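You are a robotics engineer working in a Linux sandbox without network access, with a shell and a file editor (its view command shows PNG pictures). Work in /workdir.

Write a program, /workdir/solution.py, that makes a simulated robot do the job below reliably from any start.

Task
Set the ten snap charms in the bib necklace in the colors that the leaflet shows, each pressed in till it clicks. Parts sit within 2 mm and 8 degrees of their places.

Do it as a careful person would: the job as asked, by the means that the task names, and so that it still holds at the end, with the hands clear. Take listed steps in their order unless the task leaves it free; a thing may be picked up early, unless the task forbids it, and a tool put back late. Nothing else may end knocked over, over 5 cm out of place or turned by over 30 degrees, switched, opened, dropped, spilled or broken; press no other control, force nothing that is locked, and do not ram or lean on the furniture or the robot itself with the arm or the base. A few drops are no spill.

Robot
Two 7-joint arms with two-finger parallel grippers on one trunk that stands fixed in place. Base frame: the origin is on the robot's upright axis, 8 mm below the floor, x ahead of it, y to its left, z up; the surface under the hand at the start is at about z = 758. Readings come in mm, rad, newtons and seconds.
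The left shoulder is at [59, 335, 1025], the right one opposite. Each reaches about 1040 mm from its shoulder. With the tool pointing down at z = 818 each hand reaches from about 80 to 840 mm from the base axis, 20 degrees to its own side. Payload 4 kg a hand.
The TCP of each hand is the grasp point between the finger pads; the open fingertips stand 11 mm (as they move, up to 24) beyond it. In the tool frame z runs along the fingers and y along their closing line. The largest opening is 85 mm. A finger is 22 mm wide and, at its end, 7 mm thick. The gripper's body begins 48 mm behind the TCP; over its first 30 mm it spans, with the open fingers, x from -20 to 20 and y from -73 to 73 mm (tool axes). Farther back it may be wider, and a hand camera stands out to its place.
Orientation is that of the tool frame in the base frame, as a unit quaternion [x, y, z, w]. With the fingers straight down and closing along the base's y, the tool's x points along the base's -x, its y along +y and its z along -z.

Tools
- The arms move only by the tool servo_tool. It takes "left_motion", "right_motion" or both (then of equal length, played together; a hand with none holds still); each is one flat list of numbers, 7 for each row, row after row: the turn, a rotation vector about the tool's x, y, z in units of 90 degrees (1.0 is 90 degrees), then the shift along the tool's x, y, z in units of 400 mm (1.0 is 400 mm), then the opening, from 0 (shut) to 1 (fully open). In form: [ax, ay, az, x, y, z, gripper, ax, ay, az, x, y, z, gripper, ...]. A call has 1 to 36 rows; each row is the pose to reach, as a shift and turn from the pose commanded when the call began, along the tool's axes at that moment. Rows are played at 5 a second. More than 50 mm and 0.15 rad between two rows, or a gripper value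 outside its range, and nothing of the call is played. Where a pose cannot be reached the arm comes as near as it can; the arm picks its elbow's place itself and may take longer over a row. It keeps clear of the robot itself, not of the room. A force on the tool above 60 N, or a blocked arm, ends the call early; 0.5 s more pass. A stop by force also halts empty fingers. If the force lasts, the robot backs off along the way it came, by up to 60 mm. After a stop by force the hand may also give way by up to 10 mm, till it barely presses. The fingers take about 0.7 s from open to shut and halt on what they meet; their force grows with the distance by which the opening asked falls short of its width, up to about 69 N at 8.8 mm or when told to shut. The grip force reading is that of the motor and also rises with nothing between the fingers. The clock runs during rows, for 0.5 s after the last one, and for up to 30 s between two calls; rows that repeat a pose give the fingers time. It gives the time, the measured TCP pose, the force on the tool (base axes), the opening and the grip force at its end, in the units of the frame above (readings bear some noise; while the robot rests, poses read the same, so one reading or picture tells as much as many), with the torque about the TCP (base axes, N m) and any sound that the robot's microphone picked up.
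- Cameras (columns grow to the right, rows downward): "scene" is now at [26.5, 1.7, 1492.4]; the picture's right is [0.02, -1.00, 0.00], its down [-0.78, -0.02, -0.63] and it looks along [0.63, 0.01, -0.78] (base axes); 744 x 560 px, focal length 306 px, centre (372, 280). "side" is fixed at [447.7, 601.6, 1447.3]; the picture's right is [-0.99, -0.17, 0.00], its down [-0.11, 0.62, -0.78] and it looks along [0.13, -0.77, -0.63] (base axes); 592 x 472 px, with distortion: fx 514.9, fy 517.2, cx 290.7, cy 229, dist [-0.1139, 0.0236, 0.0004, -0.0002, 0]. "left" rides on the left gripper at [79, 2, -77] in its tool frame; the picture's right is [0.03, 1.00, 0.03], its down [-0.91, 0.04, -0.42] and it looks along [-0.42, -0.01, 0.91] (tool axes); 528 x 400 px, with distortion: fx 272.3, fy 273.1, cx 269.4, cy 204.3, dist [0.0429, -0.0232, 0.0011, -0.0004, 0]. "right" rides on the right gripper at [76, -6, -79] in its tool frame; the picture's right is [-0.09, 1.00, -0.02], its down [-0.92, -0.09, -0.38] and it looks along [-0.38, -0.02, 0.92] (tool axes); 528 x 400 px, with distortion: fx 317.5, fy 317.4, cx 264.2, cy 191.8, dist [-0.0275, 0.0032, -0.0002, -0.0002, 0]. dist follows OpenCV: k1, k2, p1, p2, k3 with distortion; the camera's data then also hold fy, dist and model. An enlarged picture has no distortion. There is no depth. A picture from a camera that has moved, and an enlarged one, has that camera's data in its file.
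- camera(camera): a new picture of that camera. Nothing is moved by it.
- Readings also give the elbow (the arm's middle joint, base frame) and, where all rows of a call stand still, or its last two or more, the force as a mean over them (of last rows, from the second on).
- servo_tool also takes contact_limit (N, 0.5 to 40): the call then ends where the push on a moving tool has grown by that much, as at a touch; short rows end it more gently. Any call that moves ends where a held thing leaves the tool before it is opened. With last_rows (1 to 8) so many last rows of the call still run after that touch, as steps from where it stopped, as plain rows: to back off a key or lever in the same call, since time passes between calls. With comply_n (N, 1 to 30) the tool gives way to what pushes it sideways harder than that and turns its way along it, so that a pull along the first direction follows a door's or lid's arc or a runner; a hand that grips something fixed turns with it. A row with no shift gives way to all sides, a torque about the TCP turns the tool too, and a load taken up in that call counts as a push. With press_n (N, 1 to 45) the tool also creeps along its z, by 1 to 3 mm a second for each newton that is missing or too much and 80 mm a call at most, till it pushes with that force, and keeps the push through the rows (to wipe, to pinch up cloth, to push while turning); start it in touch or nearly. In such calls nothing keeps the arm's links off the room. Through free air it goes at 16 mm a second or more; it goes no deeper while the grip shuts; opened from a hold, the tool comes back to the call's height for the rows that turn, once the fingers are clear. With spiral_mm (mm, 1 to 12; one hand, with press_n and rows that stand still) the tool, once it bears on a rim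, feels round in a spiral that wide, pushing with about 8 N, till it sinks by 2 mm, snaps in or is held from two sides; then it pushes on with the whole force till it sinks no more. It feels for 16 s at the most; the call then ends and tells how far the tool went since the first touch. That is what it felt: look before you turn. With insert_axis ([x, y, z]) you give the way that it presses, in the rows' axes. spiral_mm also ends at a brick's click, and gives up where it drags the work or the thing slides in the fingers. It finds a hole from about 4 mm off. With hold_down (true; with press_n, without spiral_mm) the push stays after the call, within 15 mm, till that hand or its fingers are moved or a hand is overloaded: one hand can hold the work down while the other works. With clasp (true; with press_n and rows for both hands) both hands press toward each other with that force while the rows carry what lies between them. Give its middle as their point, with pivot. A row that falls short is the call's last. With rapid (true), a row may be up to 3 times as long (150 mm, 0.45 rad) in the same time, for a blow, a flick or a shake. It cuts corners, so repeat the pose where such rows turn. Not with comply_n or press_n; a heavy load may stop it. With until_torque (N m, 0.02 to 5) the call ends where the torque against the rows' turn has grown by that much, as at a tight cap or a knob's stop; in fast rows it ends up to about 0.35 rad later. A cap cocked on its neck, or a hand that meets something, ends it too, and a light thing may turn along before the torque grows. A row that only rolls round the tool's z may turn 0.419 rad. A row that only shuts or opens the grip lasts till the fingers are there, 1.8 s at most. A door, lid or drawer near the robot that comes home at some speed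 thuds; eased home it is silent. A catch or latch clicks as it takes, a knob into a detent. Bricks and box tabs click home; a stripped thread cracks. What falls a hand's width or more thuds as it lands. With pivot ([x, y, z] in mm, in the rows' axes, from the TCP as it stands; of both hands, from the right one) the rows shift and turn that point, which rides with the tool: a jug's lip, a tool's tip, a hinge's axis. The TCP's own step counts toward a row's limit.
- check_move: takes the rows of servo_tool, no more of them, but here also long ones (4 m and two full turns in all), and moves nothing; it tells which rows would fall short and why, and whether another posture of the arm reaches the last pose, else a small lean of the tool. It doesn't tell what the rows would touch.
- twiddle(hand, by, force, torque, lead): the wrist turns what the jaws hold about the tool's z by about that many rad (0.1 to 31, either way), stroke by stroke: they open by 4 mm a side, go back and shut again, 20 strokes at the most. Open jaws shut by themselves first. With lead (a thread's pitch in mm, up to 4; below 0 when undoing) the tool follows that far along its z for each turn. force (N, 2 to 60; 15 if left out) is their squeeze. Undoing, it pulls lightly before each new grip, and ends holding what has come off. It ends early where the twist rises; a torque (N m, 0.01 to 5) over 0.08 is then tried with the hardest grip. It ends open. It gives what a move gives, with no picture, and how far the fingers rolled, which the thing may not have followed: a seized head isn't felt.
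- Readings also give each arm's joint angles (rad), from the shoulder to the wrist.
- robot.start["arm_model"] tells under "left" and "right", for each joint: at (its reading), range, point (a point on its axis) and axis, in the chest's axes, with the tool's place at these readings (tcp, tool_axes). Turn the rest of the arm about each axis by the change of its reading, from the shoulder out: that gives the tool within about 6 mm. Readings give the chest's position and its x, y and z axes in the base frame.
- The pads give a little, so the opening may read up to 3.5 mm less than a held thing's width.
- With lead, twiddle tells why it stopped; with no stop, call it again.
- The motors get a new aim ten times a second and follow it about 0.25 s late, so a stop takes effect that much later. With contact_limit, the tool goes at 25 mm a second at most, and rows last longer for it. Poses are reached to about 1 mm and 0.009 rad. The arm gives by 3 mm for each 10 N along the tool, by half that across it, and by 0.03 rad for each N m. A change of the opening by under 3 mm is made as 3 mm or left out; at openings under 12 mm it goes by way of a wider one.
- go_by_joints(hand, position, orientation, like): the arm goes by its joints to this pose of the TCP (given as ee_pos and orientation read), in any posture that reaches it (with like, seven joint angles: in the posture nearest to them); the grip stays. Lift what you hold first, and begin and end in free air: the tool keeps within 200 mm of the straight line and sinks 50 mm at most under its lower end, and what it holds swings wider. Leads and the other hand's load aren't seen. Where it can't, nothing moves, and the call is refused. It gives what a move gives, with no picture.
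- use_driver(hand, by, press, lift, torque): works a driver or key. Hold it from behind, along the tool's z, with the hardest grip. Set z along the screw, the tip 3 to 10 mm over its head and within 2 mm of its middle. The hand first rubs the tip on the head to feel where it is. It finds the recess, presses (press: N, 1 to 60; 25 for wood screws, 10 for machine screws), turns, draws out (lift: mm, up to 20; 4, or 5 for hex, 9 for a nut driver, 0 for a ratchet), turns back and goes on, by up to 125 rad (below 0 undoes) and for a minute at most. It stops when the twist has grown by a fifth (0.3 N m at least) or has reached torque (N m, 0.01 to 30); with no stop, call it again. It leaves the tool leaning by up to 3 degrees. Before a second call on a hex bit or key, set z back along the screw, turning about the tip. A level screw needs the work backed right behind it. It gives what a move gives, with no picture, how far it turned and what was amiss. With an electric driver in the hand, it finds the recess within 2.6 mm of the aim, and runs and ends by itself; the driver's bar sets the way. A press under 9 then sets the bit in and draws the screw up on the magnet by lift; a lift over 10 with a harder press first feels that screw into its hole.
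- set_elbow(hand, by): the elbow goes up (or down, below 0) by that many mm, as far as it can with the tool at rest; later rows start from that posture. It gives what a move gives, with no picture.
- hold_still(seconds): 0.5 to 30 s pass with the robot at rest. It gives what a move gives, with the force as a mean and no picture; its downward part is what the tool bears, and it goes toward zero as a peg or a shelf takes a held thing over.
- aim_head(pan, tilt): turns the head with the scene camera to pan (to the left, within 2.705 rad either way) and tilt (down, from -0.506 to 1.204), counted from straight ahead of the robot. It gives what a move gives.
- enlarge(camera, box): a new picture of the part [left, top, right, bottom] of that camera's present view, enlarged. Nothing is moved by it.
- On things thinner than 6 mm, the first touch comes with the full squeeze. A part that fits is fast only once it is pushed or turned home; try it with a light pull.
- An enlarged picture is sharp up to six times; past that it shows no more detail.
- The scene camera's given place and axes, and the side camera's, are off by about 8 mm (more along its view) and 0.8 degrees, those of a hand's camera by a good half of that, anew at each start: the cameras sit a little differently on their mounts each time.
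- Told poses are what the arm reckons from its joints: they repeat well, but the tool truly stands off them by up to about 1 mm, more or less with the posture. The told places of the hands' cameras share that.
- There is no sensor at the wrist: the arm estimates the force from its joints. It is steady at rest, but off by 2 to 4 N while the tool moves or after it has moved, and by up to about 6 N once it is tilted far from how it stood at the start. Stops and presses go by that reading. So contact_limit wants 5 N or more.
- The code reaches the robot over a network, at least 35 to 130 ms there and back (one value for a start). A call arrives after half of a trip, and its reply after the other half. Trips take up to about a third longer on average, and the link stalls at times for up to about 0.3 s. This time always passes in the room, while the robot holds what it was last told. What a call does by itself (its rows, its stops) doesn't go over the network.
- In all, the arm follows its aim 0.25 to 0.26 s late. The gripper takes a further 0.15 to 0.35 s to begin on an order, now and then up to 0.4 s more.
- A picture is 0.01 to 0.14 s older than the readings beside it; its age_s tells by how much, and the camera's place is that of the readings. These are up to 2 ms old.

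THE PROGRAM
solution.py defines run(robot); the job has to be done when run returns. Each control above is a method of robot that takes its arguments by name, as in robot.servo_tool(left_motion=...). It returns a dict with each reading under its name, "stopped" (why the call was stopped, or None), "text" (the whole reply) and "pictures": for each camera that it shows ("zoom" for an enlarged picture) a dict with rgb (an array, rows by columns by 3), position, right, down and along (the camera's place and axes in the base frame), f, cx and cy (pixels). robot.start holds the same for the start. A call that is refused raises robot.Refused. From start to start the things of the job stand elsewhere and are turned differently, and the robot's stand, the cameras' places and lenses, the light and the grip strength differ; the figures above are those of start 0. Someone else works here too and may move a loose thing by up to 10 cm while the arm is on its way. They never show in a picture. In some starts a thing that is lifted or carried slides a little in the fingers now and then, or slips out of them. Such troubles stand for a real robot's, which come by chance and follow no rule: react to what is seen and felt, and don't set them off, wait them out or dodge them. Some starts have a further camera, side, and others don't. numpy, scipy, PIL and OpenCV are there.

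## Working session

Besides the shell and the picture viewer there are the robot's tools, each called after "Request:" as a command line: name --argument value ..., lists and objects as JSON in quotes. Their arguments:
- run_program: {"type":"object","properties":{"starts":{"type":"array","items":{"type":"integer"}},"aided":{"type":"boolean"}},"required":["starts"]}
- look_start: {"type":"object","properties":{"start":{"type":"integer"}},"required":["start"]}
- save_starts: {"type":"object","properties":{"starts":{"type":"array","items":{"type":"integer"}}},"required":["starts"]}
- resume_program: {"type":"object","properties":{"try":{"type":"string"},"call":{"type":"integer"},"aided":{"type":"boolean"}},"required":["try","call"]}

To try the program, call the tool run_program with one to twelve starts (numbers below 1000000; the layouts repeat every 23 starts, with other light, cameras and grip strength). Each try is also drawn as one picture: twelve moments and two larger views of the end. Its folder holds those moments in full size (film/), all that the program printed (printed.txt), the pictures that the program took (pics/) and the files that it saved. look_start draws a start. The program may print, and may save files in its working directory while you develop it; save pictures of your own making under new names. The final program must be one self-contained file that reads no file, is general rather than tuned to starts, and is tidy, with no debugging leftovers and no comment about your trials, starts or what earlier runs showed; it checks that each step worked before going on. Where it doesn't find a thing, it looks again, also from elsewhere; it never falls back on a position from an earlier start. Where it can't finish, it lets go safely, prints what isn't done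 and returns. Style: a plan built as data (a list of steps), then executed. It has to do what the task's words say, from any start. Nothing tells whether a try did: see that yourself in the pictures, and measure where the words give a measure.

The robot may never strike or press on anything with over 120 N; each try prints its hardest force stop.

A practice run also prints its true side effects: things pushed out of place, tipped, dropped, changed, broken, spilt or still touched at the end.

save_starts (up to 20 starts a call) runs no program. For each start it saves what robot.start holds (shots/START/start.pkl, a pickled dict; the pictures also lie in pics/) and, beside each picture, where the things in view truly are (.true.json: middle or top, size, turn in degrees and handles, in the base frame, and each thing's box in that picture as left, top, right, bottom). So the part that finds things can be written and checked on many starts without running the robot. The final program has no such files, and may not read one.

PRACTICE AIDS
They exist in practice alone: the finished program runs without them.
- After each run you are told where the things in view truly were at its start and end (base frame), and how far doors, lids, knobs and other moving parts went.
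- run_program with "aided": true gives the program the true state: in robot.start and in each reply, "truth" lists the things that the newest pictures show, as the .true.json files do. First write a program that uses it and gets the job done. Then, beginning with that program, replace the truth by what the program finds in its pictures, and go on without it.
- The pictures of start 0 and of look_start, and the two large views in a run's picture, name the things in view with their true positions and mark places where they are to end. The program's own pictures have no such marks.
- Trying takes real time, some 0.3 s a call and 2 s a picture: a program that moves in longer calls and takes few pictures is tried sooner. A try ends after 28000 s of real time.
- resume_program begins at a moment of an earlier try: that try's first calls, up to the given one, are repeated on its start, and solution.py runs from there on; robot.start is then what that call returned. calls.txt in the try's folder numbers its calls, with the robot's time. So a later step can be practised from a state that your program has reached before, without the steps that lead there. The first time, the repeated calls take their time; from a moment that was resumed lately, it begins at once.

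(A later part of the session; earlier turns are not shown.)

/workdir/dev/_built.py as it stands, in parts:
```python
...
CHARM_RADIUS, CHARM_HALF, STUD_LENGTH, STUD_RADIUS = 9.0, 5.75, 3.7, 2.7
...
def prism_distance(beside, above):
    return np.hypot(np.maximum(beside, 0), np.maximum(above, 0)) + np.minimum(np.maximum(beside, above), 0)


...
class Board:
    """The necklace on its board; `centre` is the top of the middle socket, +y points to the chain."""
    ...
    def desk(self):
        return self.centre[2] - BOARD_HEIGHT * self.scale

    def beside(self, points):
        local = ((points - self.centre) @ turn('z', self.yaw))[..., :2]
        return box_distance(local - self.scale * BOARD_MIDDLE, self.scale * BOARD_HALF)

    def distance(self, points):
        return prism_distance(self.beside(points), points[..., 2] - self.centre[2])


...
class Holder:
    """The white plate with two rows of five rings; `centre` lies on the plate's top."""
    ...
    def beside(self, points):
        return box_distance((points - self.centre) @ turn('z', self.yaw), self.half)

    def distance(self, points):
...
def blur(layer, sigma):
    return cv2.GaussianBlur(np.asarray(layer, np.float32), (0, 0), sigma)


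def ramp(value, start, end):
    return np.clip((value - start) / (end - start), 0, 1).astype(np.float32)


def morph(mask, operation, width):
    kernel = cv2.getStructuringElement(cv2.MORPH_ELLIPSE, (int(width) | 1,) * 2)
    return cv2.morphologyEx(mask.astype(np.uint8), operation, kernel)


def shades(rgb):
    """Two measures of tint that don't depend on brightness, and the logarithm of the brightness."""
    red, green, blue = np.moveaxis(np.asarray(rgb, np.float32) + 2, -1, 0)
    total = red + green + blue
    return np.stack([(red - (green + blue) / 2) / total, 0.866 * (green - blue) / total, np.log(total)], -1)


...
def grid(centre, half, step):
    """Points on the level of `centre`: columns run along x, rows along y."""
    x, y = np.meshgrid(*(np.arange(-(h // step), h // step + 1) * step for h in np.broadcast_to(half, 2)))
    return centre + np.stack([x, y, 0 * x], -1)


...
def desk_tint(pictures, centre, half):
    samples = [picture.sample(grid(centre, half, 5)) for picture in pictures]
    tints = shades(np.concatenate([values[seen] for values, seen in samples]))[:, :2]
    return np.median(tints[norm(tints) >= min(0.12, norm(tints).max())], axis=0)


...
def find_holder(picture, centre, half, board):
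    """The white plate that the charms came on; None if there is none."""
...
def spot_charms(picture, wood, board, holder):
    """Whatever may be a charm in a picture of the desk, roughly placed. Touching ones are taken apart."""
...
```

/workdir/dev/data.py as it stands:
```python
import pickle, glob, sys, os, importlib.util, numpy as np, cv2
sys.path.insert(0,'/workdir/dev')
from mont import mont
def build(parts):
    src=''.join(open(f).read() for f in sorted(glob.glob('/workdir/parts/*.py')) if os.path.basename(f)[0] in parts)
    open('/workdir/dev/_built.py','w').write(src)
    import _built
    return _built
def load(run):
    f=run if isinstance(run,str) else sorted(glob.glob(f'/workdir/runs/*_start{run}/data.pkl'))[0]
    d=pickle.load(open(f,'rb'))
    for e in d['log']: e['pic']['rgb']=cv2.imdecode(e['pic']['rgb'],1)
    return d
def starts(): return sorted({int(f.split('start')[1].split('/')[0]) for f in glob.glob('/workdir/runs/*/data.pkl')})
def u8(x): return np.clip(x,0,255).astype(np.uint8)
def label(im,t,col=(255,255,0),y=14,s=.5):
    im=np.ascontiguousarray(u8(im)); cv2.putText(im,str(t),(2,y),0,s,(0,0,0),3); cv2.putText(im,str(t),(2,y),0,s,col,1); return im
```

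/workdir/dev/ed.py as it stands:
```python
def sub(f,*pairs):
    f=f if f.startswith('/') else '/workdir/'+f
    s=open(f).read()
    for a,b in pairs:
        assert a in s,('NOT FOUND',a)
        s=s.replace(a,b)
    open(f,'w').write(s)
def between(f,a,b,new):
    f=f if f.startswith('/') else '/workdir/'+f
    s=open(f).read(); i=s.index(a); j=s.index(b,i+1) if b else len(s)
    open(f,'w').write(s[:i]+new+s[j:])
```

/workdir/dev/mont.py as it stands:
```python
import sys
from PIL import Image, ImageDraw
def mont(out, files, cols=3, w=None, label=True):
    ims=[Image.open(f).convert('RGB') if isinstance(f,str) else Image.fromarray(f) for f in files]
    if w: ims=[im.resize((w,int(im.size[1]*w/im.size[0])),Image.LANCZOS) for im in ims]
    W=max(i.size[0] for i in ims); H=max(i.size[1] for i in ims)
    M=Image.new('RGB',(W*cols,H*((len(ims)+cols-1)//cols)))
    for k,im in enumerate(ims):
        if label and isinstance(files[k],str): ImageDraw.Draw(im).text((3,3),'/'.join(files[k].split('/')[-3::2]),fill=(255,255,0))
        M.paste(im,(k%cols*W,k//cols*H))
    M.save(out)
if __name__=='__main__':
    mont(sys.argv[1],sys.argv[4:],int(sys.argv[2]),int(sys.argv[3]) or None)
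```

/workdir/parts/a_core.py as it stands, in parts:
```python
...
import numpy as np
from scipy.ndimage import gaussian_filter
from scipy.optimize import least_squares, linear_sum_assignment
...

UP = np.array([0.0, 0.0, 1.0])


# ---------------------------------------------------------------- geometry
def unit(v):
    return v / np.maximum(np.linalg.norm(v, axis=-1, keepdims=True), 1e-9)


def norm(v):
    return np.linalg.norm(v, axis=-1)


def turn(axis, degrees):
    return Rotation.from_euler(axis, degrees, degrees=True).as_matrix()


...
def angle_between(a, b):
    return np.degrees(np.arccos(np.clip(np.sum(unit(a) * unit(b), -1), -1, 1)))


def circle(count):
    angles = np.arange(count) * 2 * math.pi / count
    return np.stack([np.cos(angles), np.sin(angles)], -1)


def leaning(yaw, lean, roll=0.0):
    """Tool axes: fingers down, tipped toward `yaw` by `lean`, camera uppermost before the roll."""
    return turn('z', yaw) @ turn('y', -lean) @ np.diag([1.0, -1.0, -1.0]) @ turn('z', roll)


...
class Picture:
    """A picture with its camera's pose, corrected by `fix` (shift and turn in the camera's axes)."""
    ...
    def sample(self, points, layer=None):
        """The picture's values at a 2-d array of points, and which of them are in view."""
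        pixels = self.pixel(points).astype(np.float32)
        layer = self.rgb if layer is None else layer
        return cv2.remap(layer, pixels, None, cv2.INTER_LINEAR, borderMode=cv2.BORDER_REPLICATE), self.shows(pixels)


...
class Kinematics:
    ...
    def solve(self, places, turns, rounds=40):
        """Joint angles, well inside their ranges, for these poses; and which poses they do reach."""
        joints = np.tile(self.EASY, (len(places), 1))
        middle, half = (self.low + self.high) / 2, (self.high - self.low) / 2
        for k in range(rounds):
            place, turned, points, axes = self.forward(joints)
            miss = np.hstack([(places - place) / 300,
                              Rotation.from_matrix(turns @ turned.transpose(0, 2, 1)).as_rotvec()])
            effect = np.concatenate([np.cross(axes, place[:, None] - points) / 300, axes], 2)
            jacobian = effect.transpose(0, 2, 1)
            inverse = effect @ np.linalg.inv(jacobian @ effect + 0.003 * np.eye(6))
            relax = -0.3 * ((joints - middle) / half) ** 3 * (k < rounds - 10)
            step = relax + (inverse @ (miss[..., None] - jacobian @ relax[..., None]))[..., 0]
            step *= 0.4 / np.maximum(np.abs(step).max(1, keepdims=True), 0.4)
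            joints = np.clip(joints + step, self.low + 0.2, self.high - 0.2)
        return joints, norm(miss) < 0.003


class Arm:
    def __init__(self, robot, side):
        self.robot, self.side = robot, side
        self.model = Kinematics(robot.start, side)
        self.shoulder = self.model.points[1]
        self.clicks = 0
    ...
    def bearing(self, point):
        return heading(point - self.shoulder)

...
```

```bash
cd /workdir; python - <<'E'
import pickle, numpy as np
s=pickle.load(open('shots/0/start.pkl','rb'))
print(s.keys()); print(s['arm_model']['left']['range'])
E
cat > parts/e_plans.py <<'E'


# ---------------------------------------------------------------- room for the hand

def block(xs, ys, zs):
    return np.array(list(itertools.product(xs, ys, zs)), float)


PAD_HALF = 11.0
HAND_BODY = np.vstack([block((-20, 20), (-70, -35, 0, 35, 70), (-48, -78)), block([-55], (-38, 0, 38), (-85, -120)),
                       block((60, 85), (-18, 18), [-82]), block([96], (-18, 18), [-104]),
                       block((-45, 80), (-45, 45), (-150, -190)), block((-45, 45), (-45, 45), (-250, -340))])


def fingertip(opening):
    """How far the fingertips, which swing on links, stand beyond the TCP."""
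    return math.sqrt(57.15 ** 2 - (opening / 2 - 5.3) ** 2) - 32.85


def fingers(opening):
    y, z = opening / 2, fingertip(opening)
    one = np.vstack([block(np.linspace(-PAD_HALF, PAD_HALF, 5), (y, y + 7), z - np.array([0, 6, 13, 24])),
                     block((-7.5, 0, 7.5), [y + 13.5], z - np.array([6, 13, 22, 32])),
                     block((-15, 15), (y + 10, y + 29), [z - 42])])
    return np.vstack([one, one * [1, -1, 1]])


def posed(points, places, turns):
    return places[:, None] + points @ turns.transpose(0, 2, 1)


class Scene:
    """What lies on the desk. Of the things that aren't part of the job, only the outline in `picture` is known."""

    STEP = 2.0

    def __init__(self, picture, wood, board, holder):
        self.board, self.holder, self.charms = board, holder, []
        self.eye, self.desk = picture.place, board.desk
        self.middle = np.mean([thing.centre for thing in self.bases], axis=0)
        across = np.cross(holder.centre - board.centre, UP) if holder else self.middle * [1, 1, 0]
        self.backward = unit(across * np.sign(across @ self.middle))
        self.points = grid(np.array([800.0, 0.0, self.desk]), (500, 800), self.STEP)
        tint = shades(picture.sample(self.points, blur(picture.rgb, 0.7))[0])[..., :2]
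        foreign = (tint @ wood < 0.45 * wood @ wood) | (angle_between(tint, wood) > 25)
        foreign &= (self.points - self.middle) @ self.backward > -130
        for thing in self.bases:
            for level in np.linspace(self.desk, thing.centre[2], 3):
                foreign &= thing.beside(self.in_line(self.points, level)) > 4
        large = morph(morph(morph(foreign, cv2.MORPH_CLOSE, 3), cv2.MORPH_OPEN, 15), cv2.MORPH_DILATE, 5) & foreign
        large = morph(large, cv2.MORPH_CLOSE, 9)
        self.gaps = self.STEP * (cv2.distanceTransform(1 - large, cv2.DIST_L2, 5)
                                 - cv2.distanceTransform(large, cv2.DIST_L2, 5))

    @property
    def bases(self):
        return [thing for thing in (self.board, self.holder) if thing]

    def in_line(self, points, level):
        """Where the head's lines of sight through the points meet a level."""
        return self.eye + (points - self.eye) * (self.eye[2] - level) / np.maximum(self.eye[2] - points[..., 2:], 50)

    def beside_clutter(self, points):
        cells = np.moveaxis((points - self.points[0, 0])[..., 1::-1], -1, 0) / self.STEP
        return map_coordinates(self.gaps, cells, order=1, mode='nearest')

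    def clearances(self, points):
        """For each thing and each set of points, the least distance between them."""
        height = points[..., 2] - self.desk
        distances = [height, prism_distance(self.beside_clutter(points), height - 15)]
        distances += [thing.distance(points) for thing in self.bases]
        for charm in self.charms:
            tipped, offset = norm(charm.axis[:2]), points - charm.centre
            distances.append(prism_distance(norm(offset[..., :2]) - self.board.scale * CHARM_RADIUS - 2 * tipped,
                                            offset[..., 2] - self.board.scale * CHARM_HALF - 1 - 4 * tipped))
        return np.min(distances, axis=-1)

    def intrusion(self, points):
        """How deep each set of points reaches into what the clutter may fill, if it is tall or overhangs."""
        overhang = np.interp(points[..., 2] - self.desk, [0, 35, 150, 600], [0, 35, 35, 150])
        inside = np.minimum(overhang - self.beside_clutter(points),
                            -0.7 * self.beside_clutter(self.in_line(points, self.desk)))
        return np.maximum(inside.max(-1), 0)

    def crowding(self, points, room):
        """A cost for each set of points that grows fast where it comes within a few times `room` of things."""
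        return 3 * np.exp(np.minimum(-self.clearances(points) / room, 5)).sum(0) + self.intrusion(points) / 12

    def free_spots(self, near):
        """Bare places of the desk, in line with the board and the holder; the handiest first."""
        points = self.points[::15, ::15].reshape(-1, 3)
        points = points[(np.abs((points - self.middle) @ self.backward) < 80) & (norm(points - self.middle) < 430)]
        room = self.clearances(points[:, None])[1:].min(0)
        return points[np.argsort(norm(points - near) + 12 * np.maximum(75 - room, 0))]


# ---------------------------------------------------------------- choosing poses

@dataclass
class Pose:
    place: np.ndarray
    axes: np.ndarray
    opening: float = 85.0
    cost: float = 0.0

    def raised(self, rise, back=0.0):
        """The pose moved up and back within the plane of the pads."""
        behind = unit(np.cross(self.axes[:, 1], UP))
        return Pose(self.place + rise * np.cross(behind, self.axes[:, 1]) + back * behind, self.axes, self.opening)


UNFIT = 40.0
DETOUR = 5.0


def lean_of(axis):
    """The tool's lean that sets a held charm upright; `axis` is the charm's, in the tool's axes."""
    return np.degrees(np.arctan2(axis[..., 0], -axis[..., 2]))


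def leanings(arm, point, yaws, leans, rolls=(0,)):
    return np.array([leaning(arm.bearing(point) + yaw, lean, roll) for yaw, lean, roll in block(yaws, leans, rolls)])


def awkwardness(arm, scene, places, turns):
    """A cost for each pose: how far it strains the arm's joints, and how near the hand's body comes to things."""
    return arm.model.strain(places, turns) + scene.crowding(posed(HAND_BODY, places, turns), 8.0)


def cheapest(scene, places, turns, openings, costs):
    """The pose whose cost is least once the room for the fingers is counted in."""
    best = Pose(places[0], turns[0], cost=math.inf)
    order = np.argsort(costs)
    for batch in np.array_split(order, math.ceil(len(order) / 400)):
        if costs[batch[0]] > min(best.cost, UNFIT):
            break
        for opening, extra in openings:
            totals = costs[batch] + extra + scene.crowding(posed(fingers(opening), places[batch], turns[batch]), 1.3)
            if totals.min() < best.cost:
                best = Pose(places[batch[totals.argmin()]], turns[batch[totals.argmin()]], opening, totals.min())
    return best


def setting_costs(arm, scene, socket, leans):
    """What it would cost to press a charm into the socket with each of these leans."""
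    tried = np.arange(-25, 56, 8)
    turns = leanings(arm, socket, (-40, -20, 0, 20, 40), tried)
    costs = awkwardness(arm, scene, socket + 10 * UP - 22 * turns[:, :, 2], turns).reshape(-1, len(tried)).min(0)
    return np.interp(leans, tried, costs + ((tried - 30) / 25) ** 2, left=UNFIT, right=UNFIT)


def plan_grasp(arm, scene, charm, socket, whim):
    """The best grasp of the charm, and whether the charm can go into the socket as it is then held."""
    scale = scene.board.scale
    width, half = 2 * scale * CHARM_RADIUS, scale * CHARM_HALF
    tip = fingertip(width)

    level = leanings(arm, charm.centre, range(-120, 121, 10), (-35, -24, -12, 0, 12, 22, 30, 38, 46, 54))
    closing = level[:, :, 1]
    square = unit(closing - np.outer(closing @ charm.axis, charm.axis))
    mend = unit(np.cross(closing, square)) * np.radians(angle_between(closing, square))[:, None]
    mended = (Rotation.from_rotvec(mend).as_matrix() @ level)[(norm(mend) > 0.01) & (norm(mend) < 0.45)]
    turns = np.concatenate([level, mended])
    axes = charm.axis @ turns
    skew, leans = np.abs(np.arcsin(np.clip(axes[:, 1], -1, 1))), lean_of(axes)
    costs = (awkwardness(arm, scene, charm.centre + 3 * UP - 21 * turns[:, :, 2], turns)
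             + (skew > 0.02) + 3 * np.sin(2 * skew) ** 2 + whim(len(turns)))

    seats = block(range(-8, 9, 2), [0], tip + np.arange(-7.0, 1.1, 0.8))
    touch = seats[:, None] + axes[:, None, None] * np.linspace(-half, half, 9)[:, None]
    grip = ramp(np.minimum(PAD_HALF - np.abs(touch[..., 0]), tip - touch[..., 2]), -1.5, 2.5).mean(-1)
    spare = half - axes @ (seats - tip * UP).T - PAD_HALF * np.abs(axes[:, :1])
    direct = (setting_costs(arm, scene, socket, leans) + UNFIT * (skew > 0.02))[:, None] + 3 * np.exp(-spare)
    left_over = np.where(skew > 0.7, 90, np.abs(leans - np.clip(leans, -28, 50)))
    detour = (DETOUR + np.interp(left_over, [0, 35, 55, 100, 125], [0, 0.7, 4, 4.5, 9]))[:, None]
    costs = costs[:, None] + (np.maximum(0.7 - grip, 0) / 0.13) ** 2 + np.minimum(direct, detour)

    places = charm.centre - seats @ turns.transpose(0, 2, 1)
    openings = [(width + 9, 0.0), (width + 6, 0.4), (width + 4, 1.3)]
    options = []
    for straight, chosen in ((True, direct <= detour), (False, direct > detour)):
        pose = cheapest(scene, places.reshape(-1, 3), np.repeat(turns, len(seats), 0), openings[:2 + straight],
                        np.where(chosen, costs, math.inf).ravel())
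        options.append((pose, straight))
    return min(options, key=lambda option: option[0].cost)


def plan_setting(arm, scene, held, socket):
    """The pose that holds the charm upright in the socket, with the opening that lets go of it there."""
    scale = scene.board.scale
    yaws = np.arange(-80, 81, 5)
    turns = leanings(arm, socket, yaws, [lean_of(held.axis)])
    places = socket + scale * CHARM_HALF * UP - turns @ held.centre
    width = 2 * scale * CHARM_RADIUS
    return cheapest(scene, places, turns, [(width + 8, 0.0), (width + 5, 0.7)],
                    awkwardness(arm, scene, places, turns) + (yaws / 50) ** 2)


def plan_laying(arm, scene, held):
    """The pose that lays the held charm on the bare desk, as nearly upright as it can, its dome toward the arm."""
    scale = scene.board.scale
    options = []
    for rank, spot in enumerate(scene.free_spots(arm.shoulder)[:3]):
        turns = leanings(arm, spot, range(-90, 91, 15), range(-35, 56, 5))
        axes = turns @ held.axis
        tipped, upright = norm(axes[:, :2]), axes[:, 2]
        height = np.maximum(CHARM_RADIUS * tipped + CHARM_HALF * np.abs(upright),
                            STUD_RADIUS * tipped + (CHARM_HALF + STUD_LENGTH) * upright)
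        places = spot + np.outer(scale * height + 1, UP) - turns @ held.centre
        drop = np.maximum(scene.desk + 2.5 - posed(fingers(20), places, turns)[..., 2].min(1), 0)
        places += np.outer(drop, UP)
        costs = (np.interp(angle_between(axes, UP), [0, 10, 20, 35, 45, 58, 70, 90, 108, 123],
                           [0, 0.3, 1, 1, 2.5, 8, 6, 5, 6, 13])
                 + 1.5 * (tipped + axes[:, :2] @ unit((spot - arm.shoulder)[:2])) + (drop / 4) ** 2 + 0.3 * rank)
        options.append(cheapest(scene, places, turns, [(arm.width + 7, 0.0)],
                                costs + awkwardness(arm, scene, places, turns)))
    return min(options, key=lambda pose: pose.cost)


def viewpoints(arm, point, turns, below, distance):
    """Places from which the hand's camera has the point `below` degrees off the tool's axis, toward the fingers."""
    return point - turns @ (arm.eye + distance * turn('y', -below) @ UP)


def plan_views(arm, scene, point, whim):
    """Three poses that show the point unhidden and from different sides; the first two make a good pair."""
    turns = leanings(arm, point, [0], (5, 18, 32, 48), (-100, -65, 0, 65, 100))
    places = np.concatenate([viewpoints(arm, point, turns, below, 255) for below in (12, 30, 43)])
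    turns = np.tile(turns, (3, 1, 1))
    sights = unit(places + turns @ arm.eye - point)
    hidden = scene.clearances(point + sights[:, None] * np.arange(14, 80, 6)[:, None])[1:].min(0)
    costs = (awkwardness(arm, scene, places, turns) + 3 * scene.crowding(posed(fingers(85), places, turns), 12.0)
             + scene.intrusion(posed(HAND_BODY, places, turns)) / 4 + (np.maximum(8 - hidden, 0) / 4) ** 2
             + ((angle_between(sights, UP) - 48) / 20) ** 2 + whim(len(turns)))
    alike = 5 * np.exp(-(angle_between(sights[:, None], sights) / 50) ** 2)
    pair = list(np.unravel_index((costs[:, None] + costs + alike).argmin(), alike.shape))
    return [Pose(places[k], turns[k], cost=costs[k]) for k in pair + [(costs + alike[pair].sum(0)).argmin()]
            if costs[k] < UNFIT / 2]


def plan_route(arm, scene, goal):
    """Poses that lead to the goal: straight, or over and around things; the wrist turns the way it has room."""
    easy = Rotation.from_matrix(leaning(arm.bearing((arm.place + goal.place) / 2), 20))
    first, last = (easy.inv() * Rotation.from_matrix([arm.axes, goal.axes])).as_rotvec()
    shares = np.clip(np.linspace(-0.5, 1.5, 25), 0, 1)[:, None]
    bulge = np.minimum(2 - np.abs(np.linspace(-2, 2, 25)), 1)[:, None]
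    turns = (easy * Rotation.from_rotvec(first + shares * (last - first))).as_matrix()
    line = arm.place + shares * (goal.place - arm.place)
    hand = np.vstack([fingers(arm.width)[::4], fingers(goal.opening)[::4], HAND_BODY])
    routes = []
    for rise, back, _ in block((0, 35, 80), (0, 60, 140), [0]):
        places = line + bulge * (rise * UP + back * unit((arm.shoulder - line) * [1, 1, 0]))
        risk = scene.crowding(posed(hand, places, turns), 9.0)
        stops = slice(6, None, 6) if rise or back else slice(12 if norm(last - first) > 1.5 else 24, None, 12)
        cost = risk[6:19].max() + risk.mean() + (rise + back) / 80 + arm.model.strain(places[stops], turns[stops]).max()
        routes.append((cost, [Pose(*pose, goal.opening) for pose in zip(places[stops], turns[stops])]))
    return min(routes, key=lambda route: route[0])[1]
E
python - <<'E'
import sys; sys.path.insert(0,'/workdir/dev')
from ed import *
sub('parts/a_core.py',("import gaussian_filter","import gaussian_filter, map_coordinates"),
("""        return joints, norm(miss) < 0.003
""","""        return joints, norm(miss) < 0.003

    def strain(self, places, turns):
        \"\"\"A cost for each pose that grows as joints near their ends or the elbow straightens.\"\"\"
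        joints, reached = self.solve(places, turns)
        used = (2 * joints - self.low - self.high) / (self.high - self.low)
        return 2 * np.sum(used ** 6, 1) + (np.maximum(0.7 - joints[:, 3], 0) / 0.25) ** 2 + UNFIT * ~reached
"""),("UP = np.array([0.0, 0.0, 1.0])\n","UP = np.array([0.0, 0.0, 1.0])\nUNFIT = 40.0  # the cost from which a pose is ruled out\n"))
sub('parts/e_plans.py',("UNFIT = 40.0\nDETOUR = 5.0\n","DETOUR = 5.0  # the cost of laying a charm down to take it anew\n"))
E
cat > dev/t_plan.py <<'E'
import sys,time; sys.path.insert(0,'/workdir/dev')
from data import *
S=build('abcde')
np.set_printoptions(precision=1,suppress=True,linewidth=200)
cal=pickle.load(open('dev/cal.pkl','rb'))
class R: pass
ims=[]
for s in starts():
    o=cal[s]; d=load(s); E=lambda tag:[S.Picture(e['pic'],o['hfix'],o['hg']) for e in d['log'] if e['tag']==tag]
    b=S.Board(**o['board']); h=S.Holder(**o['holder']); t0=time.time()
    wide=E('wide')[0]; wood=S.desk_tint([wide],np.array([600,0,b.desk]),(170,400))
    hw=S.find_holder(wide,np.array([650,50,0.]),(280,450),b)
    print(s,hw and (hw.centre-h.centre,round(hw.yaw-h.yaw,1),hw.half-h.half),'%.1f'%(time.time()-t0))
    sc=S.Scene(wide,wood,b,h); sc.charms=[c for c in S.spot_charms(E('holder')[0],wood,b,h) if c.trust>.05]
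    im=u8(wide.sample(sc.points)[0]).copy()
    im[np.abs(sc.gaps)<=2]=(0,255,255)
    for sh,col in (((59,335,1025),(0,255,0)),((59,-335,1025),(255,255,255))):
        for p in sc.free_spots(np.array(sh))[:3]: cv2.circle(im,tuple(((p-sc.points[0,0])[:2]/2).astype(int).tolist()),5,col,-1)
    ims.append(label(im[100:-100,:400].transpose(1,0,2)[::-1,::-1],s))
mont('view/w.png',[ims[k] for k in (0,2,3,4,8,9,11,12,13)],3)
E
python dev/t_plan.py
```

```text
dict_keys(['stopped', 'text', 'time', 'left_ee_pos', 'left_orientation', 'left_ft_force', 'left_ft_torque', 'left_grip_width', 'left_finger_force', 'left_joint angles', 'left_elbow', 'right_ee_pos', 'right_orientation', 'right_ft_force', 'right_ft_torque', 'right_grip_width', 'right_finger_force', 'right_joint angles', 'right_elbow', 'chest position', 'chest axes', 'head pan, tilt', 'pictures', 'arm_model'])
[[-3.05433, 3.05433], [-2.19911, 2.19911], [-3.05433, 3.05433], [0.03491, 2.53073], [-3.05433, 3.05433], [-2.04204, 2.04204], [-3.05433, 3.05433]]
0 (array([ 0.1, -0.1,  0. ]), np.float64(0.2), array([0.1, 0.2])) 0.2
1 (array([-0.,  0.,  0.]), np.float64(0.1), array([0.1, 0.2])) 0.1
2 (array([-0.1, -0.3,  0. ]), np.float64(-0.1), array([0. , 0.3])) 0.1
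3 (array([0.2, 0. , 0. ]), np.float64(0.0), array([0.1, 0.3])) 0.1
4 (array([ 0.1, -0. ,  0. ]), np.float64(-0.1), array([0.2, 0.1])) 0.1
5 (array([-0., -0.,  0.]), np.float64(-0.2), array([0.1, 0.3])) 0.1
6 (array([0.2, 0. , 0. ]), np.float64(0.2), array([0.5, 0.3])) 0.1
7 (array([ 0.4, -0.1,  0. ]), np.float64(0.2), array([ 0.2, -0. ])) 0.1
8 (array([0., 0., 0.]), np.float64(0.1), array([-0. ,  0.1])) 0.1
9 (array([0.1, 0.1, 0. ]), np.float64(-0.1), array([0.5, 0.4])) 0.1
10 (array([-0.1, -0.1,  0. ]), np.float64(0.0), array([0. , 0.1])) 0.1
11 (array([ 0.1, -0.2,  0. ]), np.float64(-0.2), array([0.7, 0.3])) 0.1
12 (array([-0.3, -0.4,  0. ]), np.float64(-0.3), array([-0.4,  0.2])) 0.1
13 (array([ 0., -0.,  0.]), np.float64(0.1), array([-0.1, -0. ])) 0.1
```

View /workdir/view/w.png

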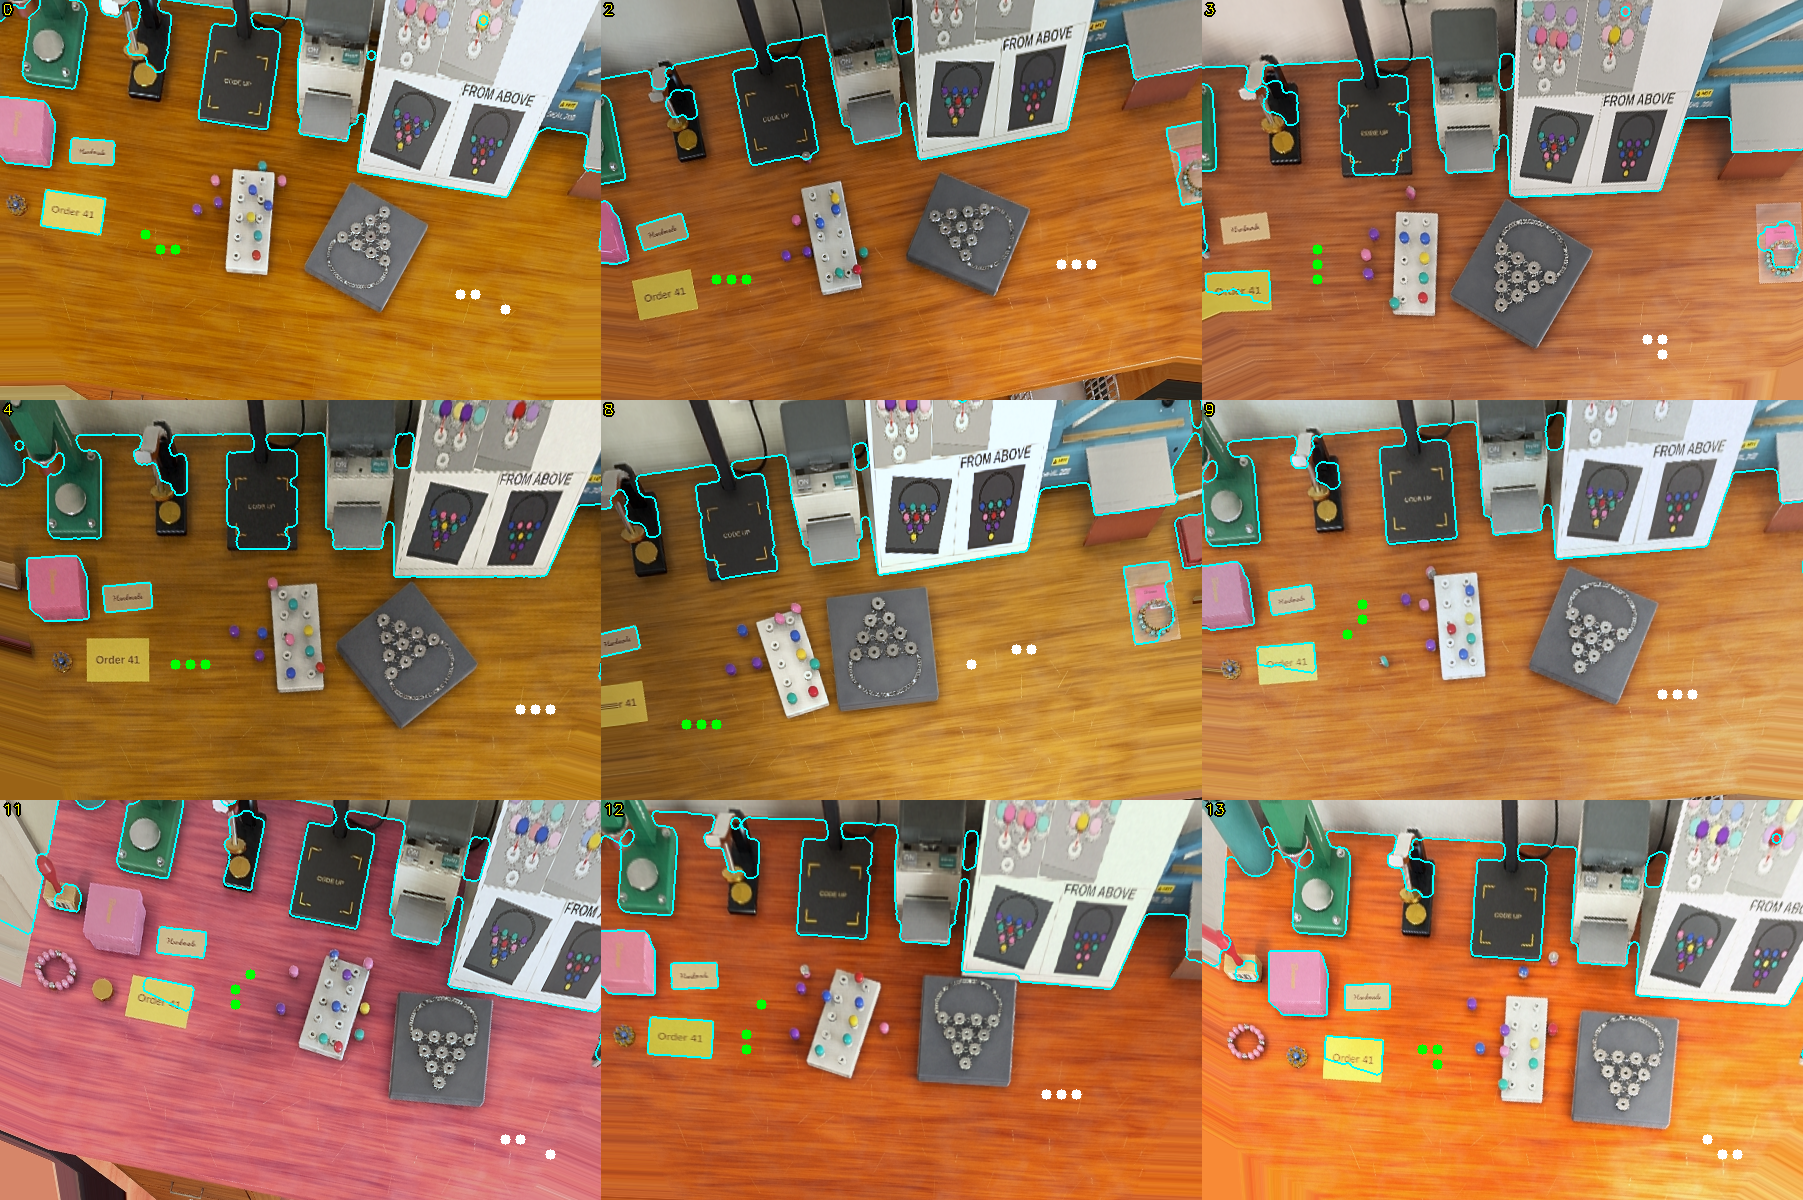

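```bash
cd /workdir; python - <<'E'
import sys; sys.path.insert(0,'/workdir/dev')
from ed import *
sub('parts/a_core.py',("grows as joints near their ends or the elbow straightens","grows as joints near their ends"),
 ("2 * np.sum(used ** 6, 1) + (np.maximum(0.7 - joints[:, 3], 0) / 0.25) ** 2 + UNFIT","6 * np.sum(used ** 6, 1) + UNFIT"))
between('parts/e_plans.py',"        tint = shades(","        self.gaps =","""        rgb, self.seen = picture.sample(self.points, blur(picture.rgb, 0.7))
        tint, light = shades(rgb)[..., :2], shades(rgb)[..., 2]
        foreign = (tint @ wood < 0.55 * wood @ wood) | (angle_between(tint, wood) > 22)
        foreign |= np.abs(light - blur(light * ~foreign, 40) / (blur(~foreign, 40) + 1e-6) + 0.2) > 0.65
        foreign &= (self.points - self.middle) @ self.backward > -200
        for thing in self.bases:
            for level in np.linspace(self.desk, thing.centre[2], 3):
                foreign &= thing.beside(self.in_line(self.points, level)) > 4
        _, holes, stats, _ = cv2.connectedComponentsWithStats(1 - morph(foreign, cv2.MORPH_CLOSE, 3), connectivity=4)
        foreign = (holes == 0) | (stats[holes, cv2.CC_STAT_AREA] < 400)
        large = morph(morph(foreign, cv2.MORPH_OPEN, 15), cv2.MORPH_DILATE, 5) & foreign
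""")
between('parts/e_plans.py',"        points = self.points[::15","\n\n# ----","""        points = self.points[::15, ::15][self.seen[::15, ::15]]
        points = points[(np.abs((points - self.middle) @ self.backward) < 70) & (norm(points - self.middle) < 400)]
        room = self.clearances(points[:, None])[1:].min(0)
        return points[np.argsort(norm(points - near) + 0.5 * norm(points - self.middle) + 12 * np.maximum(70 - room, 0))]
""")
E
python dev/t_plan.py >/dev/null
```

```text
(no output)
```

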